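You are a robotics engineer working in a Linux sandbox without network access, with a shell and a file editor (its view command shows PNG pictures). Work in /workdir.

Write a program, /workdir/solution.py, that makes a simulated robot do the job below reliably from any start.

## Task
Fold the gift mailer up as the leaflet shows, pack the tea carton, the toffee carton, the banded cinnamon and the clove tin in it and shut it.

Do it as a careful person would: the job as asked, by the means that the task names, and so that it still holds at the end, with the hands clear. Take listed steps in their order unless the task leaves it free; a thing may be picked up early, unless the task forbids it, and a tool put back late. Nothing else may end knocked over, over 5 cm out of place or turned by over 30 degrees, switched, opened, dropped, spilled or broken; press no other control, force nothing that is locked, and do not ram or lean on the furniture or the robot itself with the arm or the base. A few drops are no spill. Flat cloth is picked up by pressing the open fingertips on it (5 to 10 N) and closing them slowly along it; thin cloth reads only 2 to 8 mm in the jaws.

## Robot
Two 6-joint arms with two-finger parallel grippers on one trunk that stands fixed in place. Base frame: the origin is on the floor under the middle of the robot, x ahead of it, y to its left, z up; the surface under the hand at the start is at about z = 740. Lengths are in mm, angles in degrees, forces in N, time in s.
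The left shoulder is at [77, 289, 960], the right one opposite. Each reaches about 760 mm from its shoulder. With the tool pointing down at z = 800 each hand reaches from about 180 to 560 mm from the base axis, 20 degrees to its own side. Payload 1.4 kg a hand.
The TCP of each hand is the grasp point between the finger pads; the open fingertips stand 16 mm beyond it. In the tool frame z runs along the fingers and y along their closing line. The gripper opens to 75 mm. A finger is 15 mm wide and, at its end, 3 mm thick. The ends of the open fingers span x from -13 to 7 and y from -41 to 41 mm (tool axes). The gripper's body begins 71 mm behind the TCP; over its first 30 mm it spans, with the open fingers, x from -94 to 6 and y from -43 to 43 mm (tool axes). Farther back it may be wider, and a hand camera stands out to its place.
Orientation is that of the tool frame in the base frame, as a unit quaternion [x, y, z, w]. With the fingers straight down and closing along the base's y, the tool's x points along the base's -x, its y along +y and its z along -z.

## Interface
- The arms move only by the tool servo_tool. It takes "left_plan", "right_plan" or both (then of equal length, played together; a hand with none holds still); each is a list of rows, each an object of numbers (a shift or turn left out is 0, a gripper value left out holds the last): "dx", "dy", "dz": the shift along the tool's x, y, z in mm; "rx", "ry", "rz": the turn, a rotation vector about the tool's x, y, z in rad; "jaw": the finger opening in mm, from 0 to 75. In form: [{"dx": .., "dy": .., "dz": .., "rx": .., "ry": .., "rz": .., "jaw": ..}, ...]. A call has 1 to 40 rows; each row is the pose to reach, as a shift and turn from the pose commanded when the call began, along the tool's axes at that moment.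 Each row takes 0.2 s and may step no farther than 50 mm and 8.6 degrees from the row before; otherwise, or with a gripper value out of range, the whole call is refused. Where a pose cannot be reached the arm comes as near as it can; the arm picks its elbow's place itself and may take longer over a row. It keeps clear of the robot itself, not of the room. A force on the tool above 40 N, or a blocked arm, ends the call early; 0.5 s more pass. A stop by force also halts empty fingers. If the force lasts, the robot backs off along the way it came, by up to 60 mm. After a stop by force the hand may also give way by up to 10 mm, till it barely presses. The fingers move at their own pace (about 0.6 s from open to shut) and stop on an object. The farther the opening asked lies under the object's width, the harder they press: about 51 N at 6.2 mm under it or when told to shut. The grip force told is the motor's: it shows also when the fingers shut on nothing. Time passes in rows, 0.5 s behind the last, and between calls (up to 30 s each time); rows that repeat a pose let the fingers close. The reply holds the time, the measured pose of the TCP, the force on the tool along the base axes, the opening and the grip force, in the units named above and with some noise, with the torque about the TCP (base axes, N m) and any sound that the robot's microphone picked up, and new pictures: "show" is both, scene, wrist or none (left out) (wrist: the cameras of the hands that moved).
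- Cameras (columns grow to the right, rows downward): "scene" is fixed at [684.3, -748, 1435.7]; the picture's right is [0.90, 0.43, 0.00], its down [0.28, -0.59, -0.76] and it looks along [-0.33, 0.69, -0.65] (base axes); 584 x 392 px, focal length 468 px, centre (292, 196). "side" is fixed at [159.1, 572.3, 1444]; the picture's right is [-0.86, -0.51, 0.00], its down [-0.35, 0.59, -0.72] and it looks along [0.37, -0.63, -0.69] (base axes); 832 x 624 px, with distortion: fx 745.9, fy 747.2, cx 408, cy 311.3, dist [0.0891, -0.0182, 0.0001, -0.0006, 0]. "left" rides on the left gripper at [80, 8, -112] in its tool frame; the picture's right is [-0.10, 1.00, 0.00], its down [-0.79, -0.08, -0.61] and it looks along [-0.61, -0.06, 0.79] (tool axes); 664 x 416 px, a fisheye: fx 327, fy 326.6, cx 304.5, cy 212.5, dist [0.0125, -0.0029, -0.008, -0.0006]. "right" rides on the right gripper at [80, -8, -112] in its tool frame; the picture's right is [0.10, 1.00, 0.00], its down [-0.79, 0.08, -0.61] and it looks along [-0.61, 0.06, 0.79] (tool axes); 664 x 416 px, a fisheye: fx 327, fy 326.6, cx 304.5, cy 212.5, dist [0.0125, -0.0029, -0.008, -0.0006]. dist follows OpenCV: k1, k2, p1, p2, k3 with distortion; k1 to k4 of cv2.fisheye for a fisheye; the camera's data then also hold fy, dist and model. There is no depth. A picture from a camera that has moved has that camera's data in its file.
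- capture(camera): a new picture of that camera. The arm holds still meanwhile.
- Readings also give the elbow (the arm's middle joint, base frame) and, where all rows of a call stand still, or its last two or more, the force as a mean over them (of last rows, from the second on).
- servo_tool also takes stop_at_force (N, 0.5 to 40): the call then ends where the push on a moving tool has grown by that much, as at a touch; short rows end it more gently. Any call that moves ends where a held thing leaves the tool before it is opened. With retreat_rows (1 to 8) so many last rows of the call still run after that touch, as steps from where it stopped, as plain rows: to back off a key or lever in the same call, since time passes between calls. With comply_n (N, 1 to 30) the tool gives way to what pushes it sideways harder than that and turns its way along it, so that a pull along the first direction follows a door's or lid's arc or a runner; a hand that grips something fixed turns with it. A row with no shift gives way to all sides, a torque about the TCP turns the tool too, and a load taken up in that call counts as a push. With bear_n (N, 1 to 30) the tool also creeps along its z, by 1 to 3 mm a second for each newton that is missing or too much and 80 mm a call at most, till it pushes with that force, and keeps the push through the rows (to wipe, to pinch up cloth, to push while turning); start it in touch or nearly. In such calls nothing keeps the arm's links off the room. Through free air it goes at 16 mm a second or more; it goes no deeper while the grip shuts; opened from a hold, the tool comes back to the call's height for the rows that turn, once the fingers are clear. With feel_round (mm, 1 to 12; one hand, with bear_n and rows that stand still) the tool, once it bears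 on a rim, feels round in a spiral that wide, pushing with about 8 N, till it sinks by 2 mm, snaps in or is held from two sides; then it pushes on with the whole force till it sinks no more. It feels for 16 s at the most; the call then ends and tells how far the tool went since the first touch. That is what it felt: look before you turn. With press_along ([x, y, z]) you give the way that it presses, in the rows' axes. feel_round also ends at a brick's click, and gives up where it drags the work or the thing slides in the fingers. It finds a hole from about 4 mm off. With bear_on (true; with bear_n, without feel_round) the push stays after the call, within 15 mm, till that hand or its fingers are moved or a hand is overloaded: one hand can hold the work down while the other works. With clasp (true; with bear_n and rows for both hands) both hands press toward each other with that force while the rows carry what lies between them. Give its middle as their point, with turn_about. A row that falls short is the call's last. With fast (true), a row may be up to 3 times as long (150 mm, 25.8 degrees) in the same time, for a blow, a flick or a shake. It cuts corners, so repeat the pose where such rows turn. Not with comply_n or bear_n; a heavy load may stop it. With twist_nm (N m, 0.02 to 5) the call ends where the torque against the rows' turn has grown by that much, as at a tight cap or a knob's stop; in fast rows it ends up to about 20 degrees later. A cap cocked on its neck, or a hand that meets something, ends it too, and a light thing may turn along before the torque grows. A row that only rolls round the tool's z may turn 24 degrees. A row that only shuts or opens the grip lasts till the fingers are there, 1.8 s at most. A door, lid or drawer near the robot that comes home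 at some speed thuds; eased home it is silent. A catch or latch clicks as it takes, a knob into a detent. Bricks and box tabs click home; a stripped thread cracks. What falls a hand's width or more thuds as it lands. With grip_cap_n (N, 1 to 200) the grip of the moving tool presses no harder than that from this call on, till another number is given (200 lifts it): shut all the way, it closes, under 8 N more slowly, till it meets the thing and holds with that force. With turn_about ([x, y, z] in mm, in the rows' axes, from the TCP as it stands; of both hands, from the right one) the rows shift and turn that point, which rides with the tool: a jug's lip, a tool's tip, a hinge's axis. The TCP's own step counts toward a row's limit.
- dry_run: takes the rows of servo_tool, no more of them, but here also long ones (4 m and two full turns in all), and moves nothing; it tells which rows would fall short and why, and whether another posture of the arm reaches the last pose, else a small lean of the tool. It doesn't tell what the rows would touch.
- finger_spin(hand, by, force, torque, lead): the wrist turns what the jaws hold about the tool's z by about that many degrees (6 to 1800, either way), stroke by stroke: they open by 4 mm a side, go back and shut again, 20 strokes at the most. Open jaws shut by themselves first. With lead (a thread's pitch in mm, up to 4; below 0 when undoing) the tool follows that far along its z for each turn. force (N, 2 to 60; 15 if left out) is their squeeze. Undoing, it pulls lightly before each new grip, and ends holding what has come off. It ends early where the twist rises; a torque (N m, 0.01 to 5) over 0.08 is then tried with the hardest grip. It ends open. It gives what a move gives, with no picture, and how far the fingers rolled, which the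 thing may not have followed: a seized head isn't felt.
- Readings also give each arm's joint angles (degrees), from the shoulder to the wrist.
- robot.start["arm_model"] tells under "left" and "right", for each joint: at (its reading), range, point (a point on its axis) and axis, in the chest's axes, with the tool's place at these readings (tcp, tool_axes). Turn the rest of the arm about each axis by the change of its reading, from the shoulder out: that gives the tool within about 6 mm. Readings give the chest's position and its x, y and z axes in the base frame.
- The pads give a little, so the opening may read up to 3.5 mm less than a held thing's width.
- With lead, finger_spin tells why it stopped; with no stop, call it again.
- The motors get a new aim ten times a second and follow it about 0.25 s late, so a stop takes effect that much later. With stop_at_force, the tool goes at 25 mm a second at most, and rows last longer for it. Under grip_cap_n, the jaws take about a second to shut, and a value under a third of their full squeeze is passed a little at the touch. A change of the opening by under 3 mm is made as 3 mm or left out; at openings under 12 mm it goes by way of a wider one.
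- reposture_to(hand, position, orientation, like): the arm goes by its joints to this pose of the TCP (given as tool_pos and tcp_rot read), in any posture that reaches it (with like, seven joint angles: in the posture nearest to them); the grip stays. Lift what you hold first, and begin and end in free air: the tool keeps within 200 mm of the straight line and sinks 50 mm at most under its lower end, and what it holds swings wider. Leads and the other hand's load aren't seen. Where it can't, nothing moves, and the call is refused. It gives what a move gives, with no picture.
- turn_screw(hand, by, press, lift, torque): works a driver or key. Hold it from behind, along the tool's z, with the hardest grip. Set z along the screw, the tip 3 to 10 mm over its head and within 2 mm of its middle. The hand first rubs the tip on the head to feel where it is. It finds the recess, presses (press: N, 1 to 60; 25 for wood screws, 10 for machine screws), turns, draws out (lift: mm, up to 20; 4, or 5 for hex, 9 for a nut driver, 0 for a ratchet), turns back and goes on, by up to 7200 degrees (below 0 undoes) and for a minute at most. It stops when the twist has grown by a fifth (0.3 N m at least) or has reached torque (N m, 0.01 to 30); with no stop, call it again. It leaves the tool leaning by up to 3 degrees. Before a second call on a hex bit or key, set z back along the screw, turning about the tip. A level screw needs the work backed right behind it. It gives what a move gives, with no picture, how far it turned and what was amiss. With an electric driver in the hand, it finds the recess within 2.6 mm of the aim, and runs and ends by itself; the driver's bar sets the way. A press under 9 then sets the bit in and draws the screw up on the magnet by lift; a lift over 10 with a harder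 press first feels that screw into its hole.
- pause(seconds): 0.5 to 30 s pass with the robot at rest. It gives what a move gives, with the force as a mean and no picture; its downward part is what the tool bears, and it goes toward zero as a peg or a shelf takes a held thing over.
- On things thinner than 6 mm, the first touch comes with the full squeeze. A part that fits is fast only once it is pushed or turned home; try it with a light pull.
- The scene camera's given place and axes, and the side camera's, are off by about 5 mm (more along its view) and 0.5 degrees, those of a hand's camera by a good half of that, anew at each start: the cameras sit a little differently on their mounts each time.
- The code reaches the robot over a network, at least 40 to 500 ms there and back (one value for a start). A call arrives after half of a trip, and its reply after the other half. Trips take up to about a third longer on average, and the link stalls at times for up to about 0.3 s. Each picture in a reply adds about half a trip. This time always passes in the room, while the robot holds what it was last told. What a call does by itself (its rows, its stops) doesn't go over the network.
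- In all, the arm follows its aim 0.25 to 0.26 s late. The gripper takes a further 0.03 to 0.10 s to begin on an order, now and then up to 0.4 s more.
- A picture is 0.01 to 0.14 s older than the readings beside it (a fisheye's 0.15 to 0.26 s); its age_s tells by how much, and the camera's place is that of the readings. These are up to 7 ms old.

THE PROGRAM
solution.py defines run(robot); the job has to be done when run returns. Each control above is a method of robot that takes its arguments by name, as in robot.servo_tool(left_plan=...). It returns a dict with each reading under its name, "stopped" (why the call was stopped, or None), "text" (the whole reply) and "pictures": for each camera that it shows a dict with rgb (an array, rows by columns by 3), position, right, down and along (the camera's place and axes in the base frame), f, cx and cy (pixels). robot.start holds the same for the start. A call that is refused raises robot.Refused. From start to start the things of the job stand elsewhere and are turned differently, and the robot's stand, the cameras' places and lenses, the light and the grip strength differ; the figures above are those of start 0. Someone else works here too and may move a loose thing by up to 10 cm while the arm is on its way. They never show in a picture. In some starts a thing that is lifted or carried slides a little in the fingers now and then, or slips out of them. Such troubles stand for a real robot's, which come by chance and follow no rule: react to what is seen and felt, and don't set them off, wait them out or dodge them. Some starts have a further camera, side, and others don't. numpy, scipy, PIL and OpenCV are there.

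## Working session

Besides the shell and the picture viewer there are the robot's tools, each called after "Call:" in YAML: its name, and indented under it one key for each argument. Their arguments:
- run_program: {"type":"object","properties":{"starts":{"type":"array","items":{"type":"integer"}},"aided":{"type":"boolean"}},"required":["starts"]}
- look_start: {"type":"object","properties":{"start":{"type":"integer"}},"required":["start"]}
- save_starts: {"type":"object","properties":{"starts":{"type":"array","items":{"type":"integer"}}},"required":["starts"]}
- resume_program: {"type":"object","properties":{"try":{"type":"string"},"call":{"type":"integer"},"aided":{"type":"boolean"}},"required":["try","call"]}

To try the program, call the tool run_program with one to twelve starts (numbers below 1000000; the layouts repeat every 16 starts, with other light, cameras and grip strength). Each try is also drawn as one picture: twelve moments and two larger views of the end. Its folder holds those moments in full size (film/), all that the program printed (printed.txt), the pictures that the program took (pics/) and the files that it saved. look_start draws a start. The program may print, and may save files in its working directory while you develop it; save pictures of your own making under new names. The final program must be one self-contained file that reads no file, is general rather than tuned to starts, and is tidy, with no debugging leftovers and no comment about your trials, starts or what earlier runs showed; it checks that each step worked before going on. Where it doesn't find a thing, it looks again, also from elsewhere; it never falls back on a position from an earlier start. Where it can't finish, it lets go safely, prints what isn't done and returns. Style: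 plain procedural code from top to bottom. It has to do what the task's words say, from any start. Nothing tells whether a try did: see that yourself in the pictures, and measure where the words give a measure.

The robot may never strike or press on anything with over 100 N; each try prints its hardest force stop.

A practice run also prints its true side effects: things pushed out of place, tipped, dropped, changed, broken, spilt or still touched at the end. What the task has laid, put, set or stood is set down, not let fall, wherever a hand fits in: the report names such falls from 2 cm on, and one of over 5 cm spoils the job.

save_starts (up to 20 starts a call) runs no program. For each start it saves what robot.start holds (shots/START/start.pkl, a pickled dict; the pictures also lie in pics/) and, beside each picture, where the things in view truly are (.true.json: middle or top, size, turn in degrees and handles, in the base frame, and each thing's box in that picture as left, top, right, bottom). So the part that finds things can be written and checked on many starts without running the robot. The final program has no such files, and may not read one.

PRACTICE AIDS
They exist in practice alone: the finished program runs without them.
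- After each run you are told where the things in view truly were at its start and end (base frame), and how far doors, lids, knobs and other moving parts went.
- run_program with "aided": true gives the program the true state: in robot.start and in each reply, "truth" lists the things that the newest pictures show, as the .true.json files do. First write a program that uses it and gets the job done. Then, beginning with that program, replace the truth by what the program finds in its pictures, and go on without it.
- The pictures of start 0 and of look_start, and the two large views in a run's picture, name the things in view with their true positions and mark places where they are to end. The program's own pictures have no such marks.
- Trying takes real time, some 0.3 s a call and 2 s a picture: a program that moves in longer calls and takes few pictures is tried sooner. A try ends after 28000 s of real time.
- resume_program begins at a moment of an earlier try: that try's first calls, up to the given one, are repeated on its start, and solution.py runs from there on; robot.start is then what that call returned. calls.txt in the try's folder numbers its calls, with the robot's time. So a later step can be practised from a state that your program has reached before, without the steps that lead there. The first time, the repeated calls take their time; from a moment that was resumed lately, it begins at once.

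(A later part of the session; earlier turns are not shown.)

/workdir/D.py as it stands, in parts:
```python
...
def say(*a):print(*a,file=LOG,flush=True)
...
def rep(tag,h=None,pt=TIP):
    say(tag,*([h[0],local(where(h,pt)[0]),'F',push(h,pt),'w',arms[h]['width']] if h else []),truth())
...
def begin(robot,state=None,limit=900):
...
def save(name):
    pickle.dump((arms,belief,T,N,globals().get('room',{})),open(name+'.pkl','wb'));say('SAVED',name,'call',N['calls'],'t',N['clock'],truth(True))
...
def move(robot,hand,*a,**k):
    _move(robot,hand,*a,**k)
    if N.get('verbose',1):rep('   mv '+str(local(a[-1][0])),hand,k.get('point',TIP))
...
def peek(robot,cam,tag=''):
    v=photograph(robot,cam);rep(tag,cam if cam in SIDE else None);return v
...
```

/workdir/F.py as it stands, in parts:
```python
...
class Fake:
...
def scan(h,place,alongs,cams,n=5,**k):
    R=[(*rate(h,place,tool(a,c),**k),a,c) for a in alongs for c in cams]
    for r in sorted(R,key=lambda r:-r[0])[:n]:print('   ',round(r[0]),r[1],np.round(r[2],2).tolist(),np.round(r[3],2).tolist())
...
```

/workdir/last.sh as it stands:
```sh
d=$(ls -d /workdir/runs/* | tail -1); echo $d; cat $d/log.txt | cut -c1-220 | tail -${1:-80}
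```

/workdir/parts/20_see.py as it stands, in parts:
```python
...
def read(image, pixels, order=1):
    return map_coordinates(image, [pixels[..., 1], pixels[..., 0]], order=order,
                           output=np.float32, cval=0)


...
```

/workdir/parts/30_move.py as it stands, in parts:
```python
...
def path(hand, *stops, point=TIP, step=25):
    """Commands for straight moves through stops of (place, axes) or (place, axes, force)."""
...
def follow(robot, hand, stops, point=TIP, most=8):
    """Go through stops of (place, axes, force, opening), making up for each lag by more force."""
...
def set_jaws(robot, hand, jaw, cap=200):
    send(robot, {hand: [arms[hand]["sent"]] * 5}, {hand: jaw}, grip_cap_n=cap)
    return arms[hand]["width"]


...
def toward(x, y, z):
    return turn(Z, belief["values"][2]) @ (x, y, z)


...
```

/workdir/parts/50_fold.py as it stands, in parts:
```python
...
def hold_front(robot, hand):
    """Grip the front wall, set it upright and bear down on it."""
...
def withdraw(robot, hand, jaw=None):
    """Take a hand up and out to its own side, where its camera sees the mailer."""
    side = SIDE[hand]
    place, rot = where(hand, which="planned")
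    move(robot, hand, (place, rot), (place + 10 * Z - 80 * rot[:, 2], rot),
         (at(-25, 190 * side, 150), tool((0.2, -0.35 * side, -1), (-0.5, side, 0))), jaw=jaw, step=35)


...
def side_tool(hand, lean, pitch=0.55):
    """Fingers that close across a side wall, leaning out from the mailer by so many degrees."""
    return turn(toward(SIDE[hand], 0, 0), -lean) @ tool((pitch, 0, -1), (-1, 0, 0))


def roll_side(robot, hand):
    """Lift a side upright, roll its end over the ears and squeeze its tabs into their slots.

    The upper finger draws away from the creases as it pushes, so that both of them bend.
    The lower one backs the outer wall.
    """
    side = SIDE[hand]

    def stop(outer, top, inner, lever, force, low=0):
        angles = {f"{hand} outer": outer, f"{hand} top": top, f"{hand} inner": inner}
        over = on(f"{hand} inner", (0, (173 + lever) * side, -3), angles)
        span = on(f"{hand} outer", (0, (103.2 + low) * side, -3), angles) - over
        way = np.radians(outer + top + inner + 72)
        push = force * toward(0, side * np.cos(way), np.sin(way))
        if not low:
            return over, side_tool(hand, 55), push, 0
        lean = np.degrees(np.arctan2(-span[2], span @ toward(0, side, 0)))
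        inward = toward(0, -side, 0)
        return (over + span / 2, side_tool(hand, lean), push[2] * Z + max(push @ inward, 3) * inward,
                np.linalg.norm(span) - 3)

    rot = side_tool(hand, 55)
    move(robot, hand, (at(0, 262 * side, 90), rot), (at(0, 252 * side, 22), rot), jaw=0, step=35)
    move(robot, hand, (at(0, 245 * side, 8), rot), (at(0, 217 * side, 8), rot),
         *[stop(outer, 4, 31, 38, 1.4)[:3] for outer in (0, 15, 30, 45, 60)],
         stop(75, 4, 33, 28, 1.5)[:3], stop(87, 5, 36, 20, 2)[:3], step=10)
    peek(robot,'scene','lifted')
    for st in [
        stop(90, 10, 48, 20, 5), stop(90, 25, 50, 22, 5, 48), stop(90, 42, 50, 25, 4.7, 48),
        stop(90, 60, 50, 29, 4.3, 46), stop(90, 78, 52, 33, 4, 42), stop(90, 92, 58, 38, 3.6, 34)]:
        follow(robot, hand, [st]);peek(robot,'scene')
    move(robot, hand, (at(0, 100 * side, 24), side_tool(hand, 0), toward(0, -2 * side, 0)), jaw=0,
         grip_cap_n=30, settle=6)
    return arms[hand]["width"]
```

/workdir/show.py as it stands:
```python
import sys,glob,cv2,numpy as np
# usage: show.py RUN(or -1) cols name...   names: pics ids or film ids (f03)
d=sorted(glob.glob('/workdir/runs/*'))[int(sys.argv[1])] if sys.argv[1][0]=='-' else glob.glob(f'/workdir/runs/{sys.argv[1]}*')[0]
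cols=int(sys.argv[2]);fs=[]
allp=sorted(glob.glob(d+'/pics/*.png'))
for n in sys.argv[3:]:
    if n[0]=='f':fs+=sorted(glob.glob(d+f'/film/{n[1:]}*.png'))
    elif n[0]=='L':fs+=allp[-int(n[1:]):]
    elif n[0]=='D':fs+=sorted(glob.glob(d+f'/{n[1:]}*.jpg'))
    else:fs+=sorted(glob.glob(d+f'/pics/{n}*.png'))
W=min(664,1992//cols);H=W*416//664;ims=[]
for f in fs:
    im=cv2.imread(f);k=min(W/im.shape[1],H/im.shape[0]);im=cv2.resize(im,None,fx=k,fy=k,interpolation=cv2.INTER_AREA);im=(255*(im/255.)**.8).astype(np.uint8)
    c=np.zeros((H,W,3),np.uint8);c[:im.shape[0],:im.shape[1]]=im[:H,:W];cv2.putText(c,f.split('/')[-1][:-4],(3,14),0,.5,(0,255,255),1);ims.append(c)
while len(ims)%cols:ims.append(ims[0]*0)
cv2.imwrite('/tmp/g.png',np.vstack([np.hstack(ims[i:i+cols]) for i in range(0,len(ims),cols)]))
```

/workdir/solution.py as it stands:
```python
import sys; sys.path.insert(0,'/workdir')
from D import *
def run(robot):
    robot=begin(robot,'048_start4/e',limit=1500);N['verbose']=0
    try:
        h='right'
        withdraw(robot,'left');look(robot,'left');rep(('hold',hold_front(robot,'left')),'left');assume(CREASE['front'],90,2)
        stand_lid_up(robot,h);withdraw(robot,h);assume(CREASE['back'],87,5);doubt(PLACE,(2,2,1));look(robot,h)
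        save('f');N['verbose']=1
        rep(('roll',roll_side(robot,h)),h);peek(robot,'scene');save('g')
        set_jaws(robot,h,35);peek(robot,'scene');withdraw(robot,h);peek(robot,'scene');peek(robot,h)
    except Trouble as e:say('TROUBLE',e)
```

```bash
cd /workdir; cat runs/052_start4/log.txt | cut -c1-220; ls runs/052_start4 runs/052_start4/pics; cat runs/021_start4/solution.py
```

```text
  fit ['21le'] 317 0.45 [395 -2 5][397.1  -3.1   4.7] front=79?/85 back=75/76 lfe=93/93 lbe=87/87 lt=1/2 li=13/14 rfe=95/95 rbe=88/88 ri=23/24
('hold', 2.7) l [-58.2  50.1  40.5] F [ -0.1  -0.3 -12.8] w 2.7 [392 -1 5] front=90 back=75 lfe=93 lbe=87 li=13 rfe=95 rbe=88? ri=23
  fit ['22ri'] 277 0.39 [392 -1 5][395.6  -1.9   4.2] front=91/90 back=89/90 lfe=93/93 lbe=87/87 lt=1/2 li=13?/14 rfe=95?/95 rbe=88?/88 ri=23/24
SAVED f call 143 t 393.2 [392 -1 5][395.6  -1.9   4.2] front=91/90 back=89/90 lfe=93/93 lbe=87/87 lt=1/2 li=13?/14 rfe=95?/95 rbe=88?/88 ri=23/24
   mv [  -0. -252.   22.] r [  -1.5 -250.2   19.2] F [-0.9 -1.2  0.8] w 0.0 [392 -1 5] front=91 back=89 lfe=93 lbe=87 li=13? rfe=95? rbe=88? ri=23
   mv [ -0.  -96.3  88.7] r [ -0.4 -90.6  95.7] F [ 0.1  0.4 -1.9] w 0.0 [392 -1 5] front=91 back=88 lfe=93 lbe=87 li=13? rfe=95 rbe=89 ro=83 rt=10 ri=45
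lifted [392 -1 5] front=91 back=88 lfe=93 lbe=87 li=13? rfe=95 rbe=89 ro=83 rt=10 ri=45
   mv [  0.  -86.7  84.2] r [ -2.5 -77.8  89.4] F [-1.1 -0.3 -2.9] w 0.0 [392 -1 5] front=91 back=88 lfe=93 lbe=87 li=13? rfe=95 rbe=90 ro=90 rt=12 ri=51
 [392 -1 5] front=91 back=88 lfe=93 lbe=87 li=13? rfe=95 rbe=90 ro=90 rt=12 ri=51
   mv [  0.  -93.   64.3] r [ -2.9 -80.6  79.8] F [ 2.4  0.4 -9.4] w 36.1 [392 -1 5] front=91 back=87 lfe=93 lbe=87 li=13? rfe=94 rbe=89 ro=81 rt=18 ri=105
 [392 -1 5] front=91 back=87 lfe=93 lbe=87 li=13? rfe=94 rbe=89 ro=81 rt=18 ri=105
   mv [  0.  -89.9  60.5] r [ -2.8 -78.3  74.2] F [  3.9   0.  -12. ] w 36.3 [392 -1 5] front=91 back=87 lfe=93 lbe=87 li=13? rfe=94 rbe=89 ro=82 rt=17 ri=109
 [392 -1 5] front=91 back=87 lfe=93 lbe=87 li=13? rfe=94 rbe=89 ro=82 rt=17 ri=109
   mv [ -0.  -87.7  54.1] r [ -0.9 -71.6  61.2] F [  3.1  -2.9 -10.3] w 36.3 [392 -1 5] front=91 back=88 lfe=93 lbe=87 li=13? rfe=89 rbe=89 ro=89 rt=16 ri=129
 [392 -1 5] front=91 back=88 lfe=93 lbe=87 li=13? rfe=89 rbe=89 ro=89 rt=16 ri=129
   mv [ -0.  -87.8  45.2] r [  2.2 -70.6  48.4] F [ 2.6 -4.5 -8.1] w 32.8 [392 -1 5] front=91 back=88 lfe=93 lbe=87 li=13? rfe=90 rbe=90 ro=90 rt=17 ri=138
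 [392 -1 5] front=91 back=88 lfe=93 lbe=87 li=13? rfe=90 rbe=90 ro=90 rt=17 ri=138
   mv [ -0.  -90.6  34.1] r [  4.3 -73.7  37.3] F [ 2.3 -5.8 -6.4] w 28.3 [392 -1 5] front=91 back=88 lfe=93 lbe=87 li=13? rfe=90 rbe=90 ro=90 rt=28 ri=133
 [392 -1 5] front=91 back=88 lfe=93 lbe=87 li=13? rfe=90 rbe=90 ro=90 rt=29 ri=133
   mv [  -0. -100.   24.] r [  6.4 -76.9  33.2] F [ 0.6 -1.  -1.4] w 0.4 [392 -1 5] front=91 back=88 lfe=93 lbe=87 li=13? rfe=90 rbe=90 ro=90 rt=21 ri=134
('roll', 0.4) r [  6.4 -76.9  33.2] F [ 0.6 -1.  -1.4] w 0.4 [392 -1 5] front=91 back=88 lfe=93 lbe=87 li=13? rfe=90 rbe=90 ro=90 rt=21 ri=134
 [392 -1 5] front=91 back=88 lfe=93 lbe=87 li=13? rfe=90 rbe=90 ro=90 rt=21 ri=134
SAVED g call 160 t 414.4 [392 -1 5][395.6  -1.9   4.2] front=91/90 back=88/90 lfe=93/93 lbe=87/87 lt=1?/2 li=13?/14 rfe=90/95 rbe=90/88 ro=90/-0 rt=21/1 ri=134/24
 [393 -2 4] front=91 back=88 lfe=93 lbe=87 li=13? rfe=90 rbe=90 ro=90 rt=20 ri=132
   mv [ -25. -190.  150.] r [ -24.7 -189.5  148.4] F [ 0.1  0.3 -0.4] w 35.4 [390 -6 3] front=91 back=88 lfe=92 lbe=87 li=13? rfe=90? rbe=90? ro=90? rt=11 ri=78
 [390 -6 3] front=91 back=88 lfe=92 lbe=87 li=13? rfe=90? rbe=90? ro=90? rt=11 ri=78
 r [ -24.7 -189.5  148.4] F [ 0.1  0.3 -0.4] w 35.4 [390 -6 3] front=91 back=88 lfe=92 lbe=87 li=13? rfe=90? rbe=90? ro=90? rt=11 ri=78
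runs/052_start4:
calls.txt
f.pkl
film
film.png
g.pkl
log.txt
o021_left.jpg
o022_right.jpg
pics
printed.txt
solution.py
v021.pk
v022.pk

runs/052_start4/pics:
169_right.json
169_right.png
171_left.json
171_left.png
180_right.json
180_right.png
183_scene.json
183_scene.png
185_scene.json
185_scene.png
187_scene.json
187_scene.png
189_scene.json
189_scene.png
191_scene.json
191_scene.png
193_scene.json
193_scene.png
195_scene.json
195_scene.png
197_scene.json
197_scene.png
199_scene.json
199_scene.png
201_scene.json
201_scene.png
202_right.json
202_right.png
import sys; sys.path.insert(0,'/workdir')
from D import *
def run(robot):
    robot=begin(robot,limit=600);from_truth()
    Rh={h:aim(toward(.35,-.25*s,-1),toward(-1,.5*s,0)) for h,s in SIDE.items()}
    V={h:[take_view(h,robot.start['pictures'][h])] for h in SIDE}
    for k,(u,v,z) in enumerate([(-20,140,130),(0,140,40)]):
        send(robot,{h:path(h,(at(u,v*s,z),Rh[h]),step=40) for h,s in SIDE.items()})
        for w in look(robot,'left','right',reaches=(40,30,20,12,6,4,3,3)):V[w['name']].append(w)
    say([(fit_fingertips(V[h]),belief['values'][MOUNT[h]]) for h in SIDE])
    P={h:at(0,140*s,3) for h,s in SIDE.items()}
    F=12;mu=.45
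    send(robot,{h:path(h,(P[h]+10*Z,Rh[h]),step=20) for h in SIDE},dict(left=0,right=0))
    send(robot,{h:path(h,(P[h],Rh[h]),(P[h],Rh[h],-F*Z),step=10) for h in SIDE});rep('dn','left');rep('dn','right')
    Q={h:P[h]-80*X for h in SIDE}
    send(robot,{h:path(h,(P[h],Rh[h],F*(-mu*X-Z)),(Q[h],Rh[h],F*(-mu*X-Z)),step=8) for h in SIDE})
    send(robot,{h:path(h,(Q[h],Rh[h]),(Q[h]+30*Z,Rh[h]),(Q[h]+130*Z,Rh[h])) for h in SIDE},dict(left=75,right=75))
    from_truth();look(robot,'left','right');save('a')
    move(robot,'left',(at(0,200,130),Rh['left']))
    w=peel(robot,'right','front',(-119.2,-45,0),tool((0,.45,-1),(0,-1,0)),44);rep(('peeled',w),'right')
    doubt(PLACE,(8,8,3));assume(CREASE['front'],19,6);look(robot,'right');save('b')
    w=break_back_crease(robot);rep(('tipped',w),'right');lift_off(robot,'left',100,75)
    doubt(PLACE,(8,8,3));assume(CREASE['front'],28,6);assume(CREASE['back'],28,10);look(robot,'right','left','scene');save('c')
```

View /workdir/start0/pics/000_side.png

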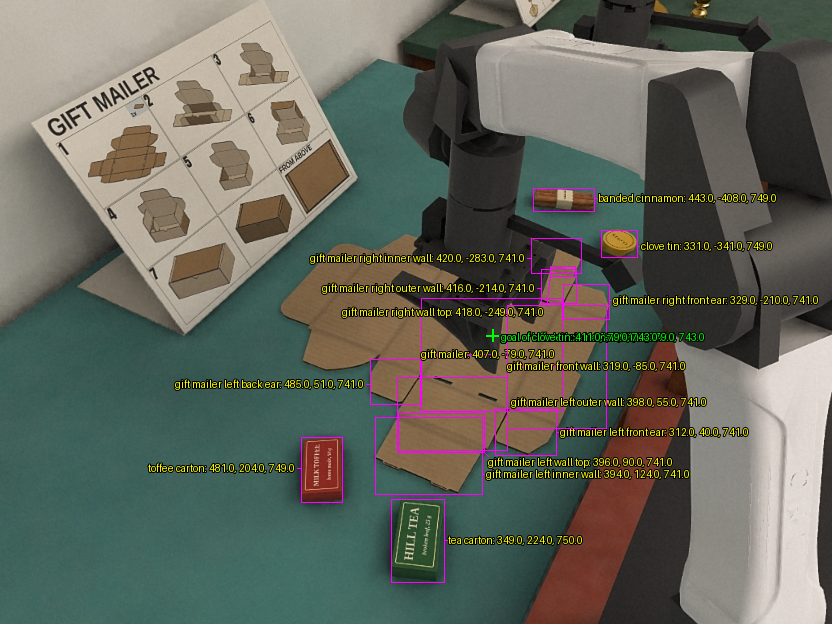

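```bash
cd /workdir && python - <<'E'
s=open('parts/50_fold.py').read()
i=s.index('def roll_side')
s=s[:i]+'''def roll_side(robot, hand):
    """Lift a side upright, roll its end over the ears and squeeze its tabs into their slots.

    The upper finger draws away from the creases as it pushes, so that both of them bend.
    The lower one backs the outer wall at the end.
    """
    side, corner = SIDE[hand], np.array([4, 0, 16])

    def stop(outer, top, inner, lever, force, lean=55, jaw=0):
        angles = {f"{hand} outer": outer, f"{hand} top": top, f"{hand} inner": inner}
        place = on(f"{hand} inner", (0, (173 + lever) * side, -2), angles)
        way, rot = np.radians(outer + top + inner + 65), side_tool(hand, lean)
        return (place + rot[:, 1] * side * jaw / 2 * np.sign(rot[:, 1] @ toward(0, 1, 0)), rot,
                force * toward(0, side * np.cos(way), np.sin(way)), jaw)

    rot = side_tool(hand, 55)
    move(robot, hand, (at(0, 255 * side, 90), rot), (at(0, 250 * side, 22), rot), point=corner, jaw=0, step=35)
    move(robot, hand, (at(0, 243 * side, 6), rot), (at(0, 215 * side, 6), rot),
         *[stop(outer, 4, 31, lever, 1)[:3] for outer, lever in ((0, 40), (15, 36), (30, 30), (45, 24), (58, 18))],
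         point=corner, step=10)
    peek(robot,'scene','lifted')
    for jaw in (20, 40, 56):
        move(robot, hand, stop(58, 4, 31, 17, 0.6, 55, jaw)[:3], point=corner, jaw=jaw)
    peek(robot,'scene','opened')
    N['extra']=NO_FORCE
    for st in [
        stop(75, 4, 33, 16, 1.2, 55, 56), stop(90, 6, 38, 16, 2.5, 55, 56), stop(90, 12, 48, 18, 4, 52, 56),
        stop(90, 25, 50, 21, 4, 45, 56), stop(90, 42, 50, 24, 3.7, 36, 56),
        stop(90, 60, 50, 28, 3.3, 27, 56), stop(88, 78, 50, 32, 3, 18, 56), stop(85, 92, 52, 36, 2.7, 10, 56)]:
        follow(robot, hand, [st], corner);peek(robot,'scene')
    move(robot, hand, (at(0, 100 * side, 26), side_tool(hand, 0), toward(0, -2 * side, 0)), point=corner, jaw=0,
         grip_cap_n=30, settle=6)
    return arms[hand]["width"]
'''
open('parts/50_fold.py','w').write(s)
E
cat > solution.py <<'E'
import sys; sys.path.insert(0,'/workdir')
from D import *
def run(robot):
    robot=begin(robot,'052_start4/f',limit=900);N['verbose']=1
    try:
        h='right'
        rep(('roll',roll_side(robot,h)),h);peek(robot,'scene');save('g')
        set_jaws(robot,h,35);peek(robot,'scene');withdraw(robot,h);peek(robot,'scene');peek(robot,h)
    except Trouble as e:say('TROUBLE',e)
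E
cat /tmp/t4.py | head -30
```

```text
import sys;sys.path.insert(0,'/workdir')
from F import *
for x,yaw in ((380,-3),(400,4)):
 for h in ('right','left'):
  r=Fake(x,0,yaw,front=90,back=88,lfe=90,rfe=90,lbe=90,rbe=90,li=13,ri=23);o=OTHER[h];c=h[0]
  withdraw(r,'left');withdraw(r,'right');hold_front(r,o);REC.clear()
  roll_side(r,h);report('roll',skip=(c+'i',c+'t',c+'o'),lim=15)
```

Call:
resume_program:
  try: "052_start4"
  call: 143
  aided: true

```text
start 4: the program ran to its end; ended at 425 s after 30 calls; force stops 0; side effects: gift front is still touched; picture: runs/053_start4/film.png
truly, at the start (base frame, mm): gift mailer middle [456.0, -7.0, 741.0], turned -88.0 degrees; tea carton middle [565.0, 373.0, 750.0], turned 68.0 degrees; gift mailer inside top [460.0, -7.0, 743.0], turned -88.0 degrees; toffee carton middle [311.0, 275.0, 749.0], turned 109.0 degrees; banded cinnamon middle [339.0, -291.0, 749.0], turned 128.0 degrees; clove tin middle [448.0, -308.0, 749.0], turned 89.0 degrees; gift mailer left front ear middle [364.0, 114.0, 741.0], turned to -0.0 degrees (shut 90.0, open 0.0); gift mailer left inner wall middle [447.0, 197.0, 741.0], turned to 0.0 degrees (shut 90.0, open 0.0); gift mailer left wall top middle [449.0, 163.0, 741.0], turned to 0.0 degrees (shut 90.0, open 0.0); gift mailer right front ear middle [375.0, -135.0, 741.0], turned to -0.0 degrees (shut 90.0, open 0.0); gift mailer left outer wall middle [450.0, 128.0, 741.0], turned to -0.0 degrees (shut 90.0, open 0.0); gift mailer front wall middle [368.0, -11.0, 741.0], turned to 0.0 degrees (shut 90.0, open 0.0); gift mailer right outer wall middle [462.0, -142.0, 741.0], turned to -0.0 degrees (shut 90.0, open 0.0); gift mailer right wall top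 middle [463.0, -176.0, 741.0], turned to 0.0 degrees (shut 90.0, open 0.0); gift mailer right inner wall middle [465.0, -211.0, 741.0], turned to 0.0 degrees (shut 90.0, open 0.0); gift mailer left back ear middle [537.0, 122.0, 741.0], turned to 0.0 degrees (shut 90.0, open 0.0)
truly, at the end (base frame, mm): gift mailer middle [392.0, -1.0, 742.0], turned -85.0 degrees; tea carton middle [565.0, 373.0, 750.0], turned 68.0 degrees; gift mailer inside top [396.0, 0.0, 743.0], turned -85.0 degrees; toffee carton middle [311.0, 275.0, 749.0], turned 109.0 degrees; banded cinnamon middle [336.0, -287.0, 749.0], turned 129.0 degrees; clove tin middle [448.0, -308.0, 749.0], turned 89.0 degrees; gift mailer left front ear middle [354.0, 95.0, 771.0], turned to 92.6 degrees (shut 90.0, open 0.0); gift mailer front wall middle [336.0, -5.0, 773.0], turned to 90.8 degrees (shut 90.0, open 0.0); gift mailer left back ear middle [417.0, 103.0, 773.0], turned to 86.9 degrees (shut 90.0, open 0.0); gift mailer left outer wall middle [382.0, 134.0, 742.0], turned to 0.1 degrees (shut 90.0, open 0.0); gift mailer right inner wall middle [402.0, -119.0, 818.0], turned to 31.5 degrees (shut 90.0, open 0.0); gift mailer right wall top middle [404.0, -142.0, 794.0], turned to 54.3 degrees (shut 90.0, open 0.0); gift mailer back wall middle [450.0, 4.0, 773.0], turned to 87.2 degrees (shut 90.0, open 0.0); gift mailer right lid wing middle [463.0, -111.0, 860.0], turned to -0.1 degrees (shut 90.0, open 0.0); gift mailer left wall top middle [379.0, 169.0, 742.0], turned to 1.2 degrees (shut 90.0, open 0.0); gift mailer lid middle [454.0, 4.0, 859.0], turned to 0.8 degrees (shut 90.0, open 0.0)
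truly, parts that move: gift mailer left front ear turns from 90 (shut) to 0 (open) degrees: -0 at the start, -0 to 92.6 on the way, 92.6 at the end; gift mailer left inner wall turns from 90 (shut) to 0 (open) degrees: 0 at the start, 0 to 13.3 on the way, 13.3 at the end; gift mailer left wall top turns from 90 (shut) to 0 (open) degrees: 0 at the start, 0 to 1.4 on the way, 1.2 at the end; gift mailer right front ear turns from 90 (shut) to 0 (open) degrees: -0 at the start, -0 to 94.6 on the way, 89.7 at the end; gift mailer left outer wall turns from 90 (shut) to 0 (open) degrees: -0 at the start, -0.1 to 0.1 on the way, 0.1 at the end; gift mailer front wall turns from 90 (shut) to 0 (open) degrees: 0 at the start, 0 to 90.8 on the way, 90.8 at the end; gift mailer right outer wall turns from 90 (shut) to 0 (open) degrees: -0 at the start, -0 to 90.4 on the way, 88.8 at the end; gift mailer right wall top turns from 90 (shut) to 0 (open) degrees: 0 at the start, 0 to 96.8 on the way, 54.3 at the end
```

```bash
cd /workdir && ./last.sh 60 | sed 's/front=9. back=8. lfe=9. lbe=87 li=13? //'
```

```text
/workdir/runs/053_start4
   mv [   0. -250.   22.] r [  -1.8 -248.4   18.6] F [-0.9 -1.   0.7] w 0.0 [392 -1 5] rfe=95? rbe=88? ri=23
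   mv [  -0.  -140.8   78.9] r [   1.2 -140.8   83.3] F [ 0.8  1.7 -0.3] w 0.0 [392 -1 5] rfe=95 rbe=88 ro=54 rt=8 ri=39
lifted [392 -1 5] rfe=95 rbe=88 ro=54 rt=8 ri=39
   mv [  -0.  -146.6   69.7] r [   0.4 -148.    71.1] F [ 0.6  1.9 -0.7] w 20.0 [392 -1 5] rfe=95 rbe=88 ro=57 rt=6 ri=34
   mv [  -0.  -152.4   61.5] r [   0.3 -152.8   61.4] F [0.1 0.8 0.3] w 39.9 [392 -1 5] rfe=95 rbe=88 ro=58 rt=5 ri=32
   mv [  -0. -157.   55.] r [  -0.1 -157.4   54.3] F [0.1 0.9 0.1] w 55.9 [392 -1 5] rfe=95 rbe=88 ro=58 rt=5 ri=32
opened [392 -1 5] rfe=95 rbe=88 ro=58 rt=5 ri=32
   mv [   0.  -132.7   61.6] r [  -1.1 -131.4   65.5] F [ 0.6  1.5 -0.7] w 55.9 [392 -1 5] rfe=95 rbe=88 ro=75 rt=5 ri=32
 [392 -1 5] rfe=95 rbe=88 ro=75 rt=5 ri=32
   mv [   0.  -108.9   61.1] r [  -1.7 -105.2   63.4] F [ 0.7  1.7 -1.8] w 56.0 [392 -1 5] rfe=95 rbe=90 ro=90 rt=8 ri=36
 [392 -1 5] rfe=95 rbe=90 ro=90 rt=8 ri=36
   mv [  -0.  -104.5   59.7] r [  -2.5 -102.7   60. ] F [ 0.8  2.4 -3.6] w 55.9 [392 -1 5] rfe=95 rbe=90 ro=90 rt=12 ri=45
 [392 -1 5] rfe=95 rbe=90 ro=90 rt=12 ri=45
   mv [  -0.  -100.4   58.1] r [  -2.3 -101.2   56.3] F [ 0.6  1.5 -3.5] w 56.0 [392 -1 5] rfe=95 rbe=90 ro=90 rt=24 ri=53
 [392 -1 5] rfe=95 rbe=90 ro=90 rt=24 ri=53
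   mv [ -0.  -97.3  54.2] r [ -1.  -97.7  53. ] F [ 0.8  0.5 -3.5] w 56.0 [392 -1 5] rfe=94 rbe=90 ro=90 rt=40 ri=52
 [392 -1 5] rfe=94 rbe=90 ro=90 rt=40 ri=52
   mv [ -0.  -95.4  47.4] r [  0.6 -98.8  46.6] F [ 1.1  0.3 -4.4] w 56.0 [392 0 5] rfe=94 rbe=90 ro=90 rt=61 ri=52
 [392 0 5] rfe=94 rbe=90 ro=90 rt=61 ri=52
   mv [  0.  -98.5  40.2] r [   1.6 -100.2   38.3] F [ 0.6 -0.7 -3.6] w 56.0 [392 0 5] rfe=94 rbe=90 ro=90 rt=82 ri=50
 [392 -1 5] rfe=94 rbe=90 ro=90 rt=82 ri=50
   mv [  -0.  -104.5   33.9] r [   2.4 -104.3   34.3] F [ 0.2 -1.4 -2.3] w 56.0 [392 -1 5] rfe=91 rbe=89 ro=89 rt=94 ri=49
 [392 -1 5] rfe=91 rbe=89 ro=89 rt=94 ri=49
   mv [  -0. -100.   26.] r [  5.  -92.9  30.5] F [ 0.3  1.4 -1.9] w 20.7 [392 0 5] rfe=90 rbe=90 ro=90 rt=97 ri=64
('roll', 20.7) r [  9.8 -93.   33.3] F [ 0.4  1.4 -2. ] w 20.7 [392 0 5] rfe=90 rbe=90 ro=90 rt=97 ri=64
 [392 0 5] rfe=90 rbe=90 ro=90 rt=97 ri=64
SAVED g call 168 t 417.6 [392 0 5][395.6  -1.9   4.2] front=91/90 back=87/90 lfe=93/93 lbe=87/87 lt=1?/2 li=13?/14 rfe=90/95 rbe=90/88 ro=90/-0 rt=97/1 ri=64/24
 [392 0 5] rfe=90 rbe=89 ro=89 rt=96 ri=55
   mv [ -25. -190.  150.] r [ -26.5 -190.1  148.8] F [-0.3  0.   1.4] w 34.6 [392 -1 5] rfe=90? rbe=89? ro=89? rt=54 ri=32
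 [392 -1 5] rfe=90? rbe=89? ro=89? rt=54 ri=32
 r [ -26.5 -190.1  148.8] F [-0.3  0.   1.4] w 34.6 [392 -1 5] rfe=90? rbe=89? ro=89? rt=54 ri=32
```

```bash
cd /workdir
python - <<'E'
s=open('parts/50_fold.py').read()
i=s.index("    peek(robot,'scene','lifted')")
s=s[:i]+'''    for jaw in (20, 40, 56):
        move(robot, hand, stop(58, 4, 31, 17, 0.6, 55, jaw)[:3], point=corner, jaw=jaw)
    N['extra']=NO_FORCE
    follow(robot, hand, [
        stop(75, 4, 33, 16, 1.2, 55, 56), stop(90, 6, 38, 16, 2.5, 55, 56), stop(90, 12, 48, 18, 4, 52, 56),
        stop(90, 25, 50, 21, 4, 45, 56), stop(90, 42, 50, 24, 3.7, 36, 56),
        stop(90, 60, 50, 28, 3.3, 25, 56), stop(88, 76, 50, 33, 3, 12, 56), stop(86, 84, 54, 40, 2.7, 3, 50)], corner)
    peek(robot,'scene');save('r')
    rot, inward = side_tool(hand, 0), toward(0, -side, 0)
    move(robot, hand, (at(0, 85 * side, 20), rot, -2 * Z), point=corner, jaw=38)
    peek(robot,'scene')
    move(robot, hand, (at(0, 88 * side, 9), rot, -Z), point=corner, jaw=32)
    peek(robot,'scene')
    move(robot, hand, (at(0, 100 * side, 9), rot, inward), point=corner, jaw=0, grip_cap_n=35, settle=6)
    peek(robot,'scene')
    move(robot, hand, (at(0, 100 * side, 8), rot, inward - 10 * Z), point=corner, settle=2)
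    peek(robot,'scene')
    move(robot, hand, (at(0, 100 * side, 9), rot), point=corner)
    return arms[hand]["width"]
'''
open('parts/50_fold.py','w').write(s)
E
```

```text
(no output)
```

Call:
resume_program:
  try: "052_start4"
  call: 143
  aided: true

```text
start 4: the program ran to its end; ended at 431 s after 29 calls; force stops 0; side effects: gift front is still touched; picture: runs/054_start4/film.png
truly, at the start (base frame, mm): gift mailer middle [456.0, -7.0, 741.0], turned -88.0 degrees; tea carton middle [565.0, 373.0, 750.0], turned 68.0 degrees; gift mailer inside top [460.0, -7.0, 743.0], turned -88.0 degrees; toffee carton middle [311.0, 275.0, 749.0], turned 109.0 degrees; banded cinnamon middle [339.0, -291.0, 749.0], turned 128.0 degrees; clove tin middle [448.0, -308.0, 749.0], turned 89.0 degrees; gift mailer left front ear middle [364.0, 114.0, 741.0], turned to -0.0 degrees (shut 90.0, open 0.0); gift mailer left inner wall middle [447.0, 197.0, 741.0], turned to 0.0 degrees (shut 90.0, open 0.0); gift mailer left wall top middle [449.0, 163.0, 741.0], turned to 0.0 degrees (shut 90.0, open 0.0); gift mailer right front ear middle [375.0, -135.0, 741.0], turned to -0.0 degrees (shut 90.0, open 0.0); gift mailer left outer wall middle [450.0, 128.0, 741.0], turned to -0.0 degrees (shut 90.0, open 0.0); gift mailer front wall middle [368.0, -11.0, 741.0], turned to 0.0 degrees (shut 90.0, open 0.0); gift mailer right outer wall middle [462.0, -142.0, 741.0], turned to -0.0 degrees (shut 90.0, open 0.0); gift mailer right wall top middle [463.0, -176.0, 741.0], turned to 0.0 degrees (shut 90.0, open 0.0); gift mailer right inner wall middle [465.0, -211.0, 741.0], turned to 0.0 degrees (shut 90.0, open 0.0); gift mailer left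 back ear middle [537.0, 122.0, 741.0], turned to 0.0 degrees (shut 90.0, open 0.0)
truly, at the end (base frame, mm): gift mailer middle [393.0, 0.0, 742.0], turned -85.0 degrees; tea carton middle [565.0, 373.0, 750.0], turned 68.0 degrees; gift mailer inside top [397.0, 0.0, 743.0], turned -85.0 degrees; toffee carton middle [311.0, 275.0, 749.0], turned 109.0 degrees; banded cinnamon middle [336.0, -284.0, 749.0], turned 131.0 degrees; clove tin middle [448.0, -308.0, 749.0], turned 89.0 degrees; gift mailer left front ear middle [354.0, 96.0, 771.0], turned to 92.6 degrees (shut 90.0, open 0.0); gift mailer front wall middle [337.0, -5.0, 773.0], turned to 90.8 degrees (shut 90.0, open 0.0); gift mailer left back ear middle [416.0, 103.0, 772.0], turned to 86.9 degrees (shut 90.0, open 0.0); gift mailer left outer wall middle [382.0, 134.0, 742.0], turned to 0.1 degrees (shut 90.0, open 0.0); gift mailer right lid wing middle [461.0, -110.0, 860.0], turned to -0.1 degrees (shut 90.0, open 0.0); gift mailer back wall middle [450.0, 4.0, 773.0], turned to 88.5 degrees (shut 90.0, open 0.0); gift mailer left wall top middle [379.0, 169.0, 742.0], turned to 1.2 degrees (shut 90.0, open 0.0); gift mailer right wall top middle [401.0, -100.0, 806.0], turned to 69.4 degrees (shut 90.0, open 0.0); gift mailer lid middle [451.0, 5.0, 860.0], turned to 0.9 degrees (shut 90.0, open 0.0); gift mailer left lid wing middle [441.0, 119.0, 860.0], turned to 0.3 degrees (shut 90.0, open 0.0)
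truly, parts that move: gift mailer left front ear turns from 90 (shut) to 0 (open) degrees: -0 at the start, -0 to 92.6 on the way, 92.6 at the end; gift mailer left inner wall turns from 90 (shut) to 0 (open) degrees: 0 at the start, 0 to 0 on the way, 0 at the end; gift mailer left wall top turns from 90 (shut) to 0 (open) degrees: 0 at the start, 0 to 1.2 on the way, 1.2 at the end; gift mailer right front ear turns from 90 (shut) to 0 (open) degrees: -0 at the start, -0 to 94.6 on the way, 89.5 at the end; gift mailer left outer wall turns from 90 (shut) to 0 (open) degrees: -0 at the start, -0 to 0.1 on the way, 0.1 at the end; gift mailer front wall turns from 90 (shut) to 0 (open) degrees: 0 at the start, 0 to 90.8 on the way, 90.8 at the end; gift mailer right outer wall turns from 90 (shut) to 0 (open) degrees: -0 at the start, -0 to 90.4 on the way, 89.9 at the end; gift mailer right wall top turns from 90 (shut) to 0 (open) degrees: 0 at the start, 0 to 98.3 on the way, 69.4 at the end
```

```bash
cd /workdir && ./last.sh 24 | sed 's/front=9. back=8. lfe=9. lbe=87 li=13? //'
```

```text
/workdir/runs/054_start4
   mv [  -0.  -104.5   59.7] r [  -3.1 -102.6   59.2] F [ 1.5  2.9 -3.5] w 56.0 [392 -1 5] rfe=95 rbe=90 ro=90 rt=12 ri=46
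   mv [  -0.  -100.4   58.1] r [  -2.6 -101.7   56.2] F [ 1.4  2.5 -4. ] w 55.9 [392 -1 5] rfe=95 rbe=90 ro=90 rt=24 ri=52
   mv [ -0.  -97.3  54.2] r [ -0.2 -97.8  54.2] F [ 0.9  0.9 -4. ] w 55.9 [392 -1 5] rfe=94 rbe=90 ro=90 rt=39 ri=51
   mv [ -0.  -95.8  48.3] r [  3.2 -95.6  49.2] F [ 1.4  0.2 -4.6] w 56.0 [392 -1 5] rfe=94 rbe=90 ro=90 rt=54 ri=53
   mv [  0.  -97.9  43.7] r [  3.6 -97.8  41.8] F [ 0.1 -1.  -2.2] w 56.0 [392 -1 5] rfe=94 rbe=90 ro=90 rt=76 ri=52
   mv [ -0.  -95.8  37.9] r [  3.  -97.   38.1] F [-0.6 -1.1 -1.1] w 50.0 [392 -1 5] rfe=94 rbe=89 ro=88 rt=89 ri=50
 [392 -1 5] rfe=94 rbe=89 ro=88 rt=89 ri=50
SAVED r call 157 t 414.9 [392 -1 5][395.6  -1.9   4.2] front=91/90 back=87/90 lfe=93/93 lbe=87/87 lt=1?/2 li=13?/14 rfe=94/95 rbe=89/88 ro=88/-0 rt=89/1 ri=50/24
   mv [  0. -85.  20.] r [  1.4 -85.4  20.2] F [-0.4 -0.3 -1.1] w 38.1 [392 -1 5] rfe=92 rbe=90 ro=90 rt=98 ri=50
 [392 -1 5] rfe=92 rbe=90 ro=90 rt=98 ri=50
   mv [  0. -88.   9.] r [  3.3 -87.9  12.7] F [ 0.8  0.4 -3.9] w 32.5 [392 -1 5] rfe=92 rbe=90 ro=90 rt=98 ri=58
 [392 -1 5] rfe=92 rbe=90 ro=90 rt=98 ri=58
   mv [  -0. -100.    9.] r [  4.3 -98.2  13.9] F [ 0.8  0.7 -1.8] w 8.7 [393 0 5] rfe=90 rbe=90 ro=90 rt=70 ri=110
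 [393 0 5] rfe=90 rbe=90 ro=90 rt=70 ri=110
   mv [  -0. -100.    8.] r [  2.1 -98.   12.7] F [  1.7   1.  -13.7] w 8.5 [393 0 5] rfe=90 rbe=90 ro=90 rt=70 ri=110
 [393 0 5] rfe=90 rbe=90 ro=90 rt=70 ri=110
   mv [  -0. -100.    9.] r [  4.  -98.5  13.6] F [ 0.4 -0.2 -1.5] w 8.5 [393 0 5] rfe=90 rbe=90 ro=90 rt=71 ri=110
('roll', 8.5) r [  8.7 -98.4  16.3] F [ 0.4 -0.2 -1.4] w 8.5 [393 0 5] rfe=90 rbe=90 ro=90 rt=71 ri=110
 [393 0 5] rfe=90 rbe=90 ro=90 rt=71 ri=110
SAVED g call 167 t 423.8 [393 0 5][395.6  -1.9   4.2] front=91/90 back=89/90 lfe=93/93 lbe=87/87 lt=1?/2 li=13?/14 rfe=90/95 rbe=90/88 ro=90/-0 rt=71/1 ri=110/24
 [393 0 5] rfe=90 rbe=90 ro=90 rt=69 ri=109
   mv [ -25. -190.  150.] r [ -24.7 -190.1  148.3] F [-0.2  0.2  0.4] w 34.6 [393 0 5] rfe=90? rbe=90? ro=90? rt=69 ri=109?
 [393 0 5] rfe=90? rbe=90? ro=90? rt=69 ri=109?
 r [ -24.7 -190.1  148.3] F [-0.2  0.2  0.4] w 34.6 [393 0 5] rfe=90? rbe=90? ro=90? rt=69 ri=109?
```

```bash
cd /workdir && grep -i -c "click\|sound" runs/054_start4/log.txt runs/054_start4/printed.txt; tail -14 runs/054_start4/calls.txt | cut -c1-250; ls runs/054_start4/film; python show.py -1 2 L1 f11
```

```text
runs/054_start4/log.txt:0
runs/054_start4/printed.txt:0
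159 416.0 s capture
160 417.6 s servo_tool
161 417.6 s capture
162 419.6 s servo_tool
163 419.7 s capture
164 421.9 s servo_tool
165 422.0 s capture
166 423.8 s servo_tool
167 423.9 s capture
168 425.9 s servo_tool
169 425.9 s capture
170 430.1 s servo_tool
171 430.4 s capture
172 430.5 s capture
00_393s.png
01_415s.png
02_415s.png
03_416s.png
04_418s.png
05_420s.png
06_420s.png
07_422s.png
08_424s.png
09_426s.png
10_430s.png
11_431s.png
```

View /workdir/runs/054_start4/film.png

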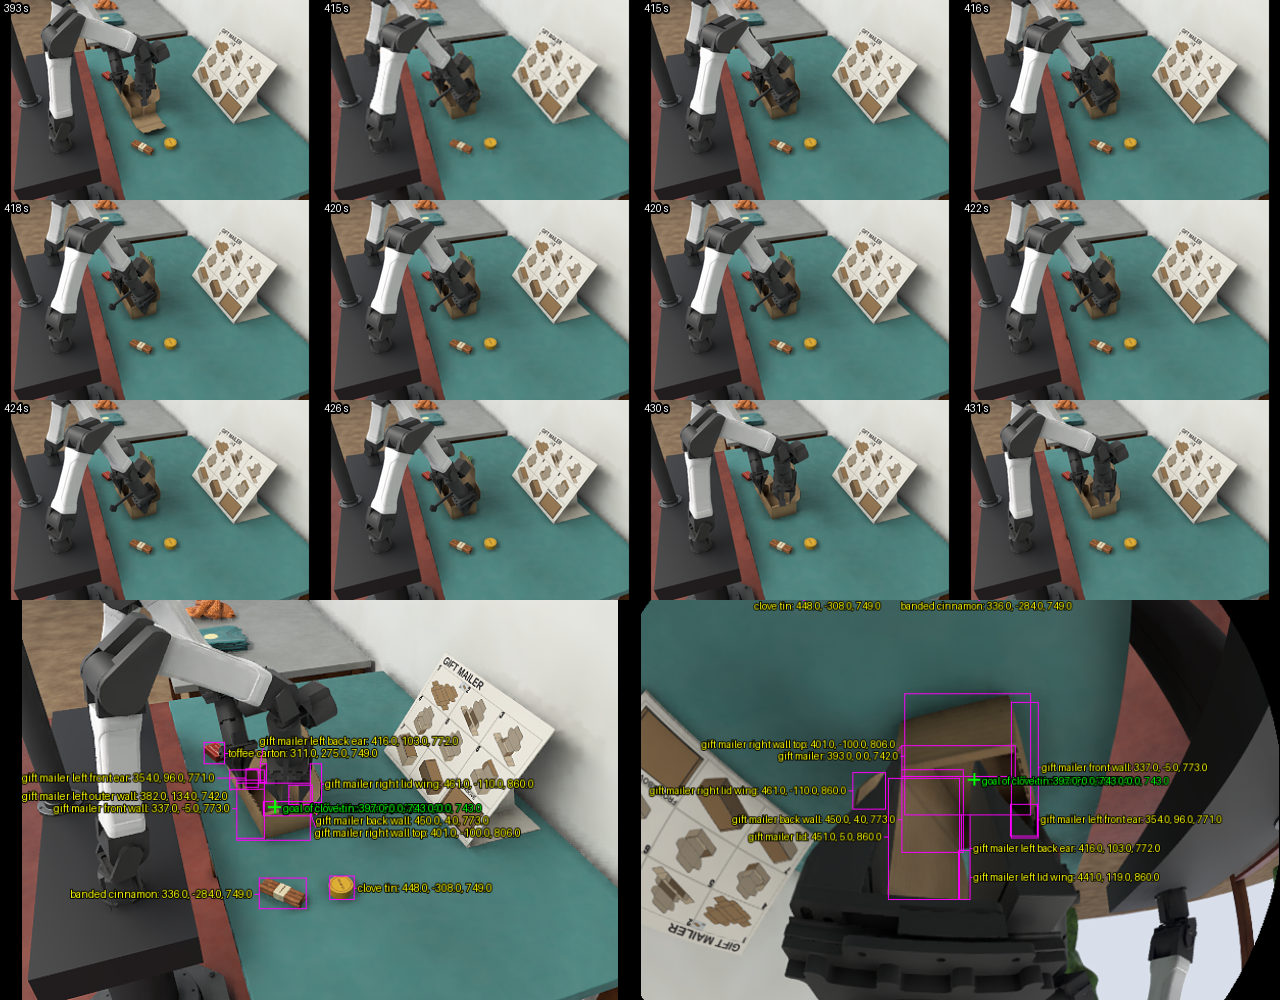

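```bash
cd /workdir && cat > /tmp/t5.py <<'E'
import sys;sys.path.insert(0,'/workdir')
from F import *
r=Fake(395,0,4,front=90,back=88,lfe=90,rfe=90,lbe=90,rbe=90,li=13,ri=110,rt=70,ro=90)
withdraw(r,'left');withdraw(r,'right');hold_front(r,'left')
for jaw in (0,40):
  scan('right',at(-5,-98,68),[(a,b,-1) for a in (0,.15,.3) for b in (0,.1,.2,.3)],[(0,-1,0),(0,1,0)],n=12,jaw=jaw,skip=('ri','rt','ro','rfe','rbe'),cap=99);print()
E
python /tmp/t5.py
```

```text
    37 tuck:motor [0.3, 0.3, -1.0] [0, -1, 0]
    32 arm:arm [0.3, 0.2, -1.0] [0, -1, 0]
    26 room:room [0.15, 0.3, -1.0] [0, 1, 0]
    25 room:room [0.3, 0.3, -1.0] [0, 1, 0]
    23 arm:arm [0.3, 0.1, -1.0] [0, -1, 0]
    22 rw:body [0.0, 0.2, -1.0] [0, 1, 0]
    22 rw:body [0.0, 0.3, -1.0] [0, 1, 0]
    22 room:room [0.15, 0.2, -1.0] [0, 1, 0]
    20 room:room [0.3, 0.2, -1.0] [0, 1, 0]
    19 room:room [0.0, 0.1, -1.0] [0, 1, 0]
    16 room:room [0.15, 0.1, -1.0] [0, 1, 0]
    16 tuck:motor [0.15, 0.3, -1.0] [0, -1, 0]

    26 front:finger [0.3, 0.2, -1.0] [0, -1, 0]
    26 room:room [0.15, 0.3, -1.0] [0, 1, 0]
    26 front:finger [0.3, 0.3, -1.0] [0, -1, 0]
    25 room:room [0.3, 0.3, -1.0] [0, 1, 0]
    23 arm:arm [0.3, 0.1, -1.0] [0, -1, 0]
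    22 rw:body [0.0, 0.2, -1.0] [0, 1, 0]
    22 rw:body [0.0, 0.3, -1.0] [0, 1, 0]
    22 room:room [0.15, 0.2, -1.0] [0, 1, 0]
    20 room:room [0.3, 0.2, -1.0] [0, 1, 0]
    19 room:room [0.0, 0.1, -1.0] [0, 1, 0]
    16 room:room [0.15, 0.1, -1.0] [0, 1, 0]
    16 tuck:motor [0.15, 0.3, -1.0] [0, -1, 0]
```

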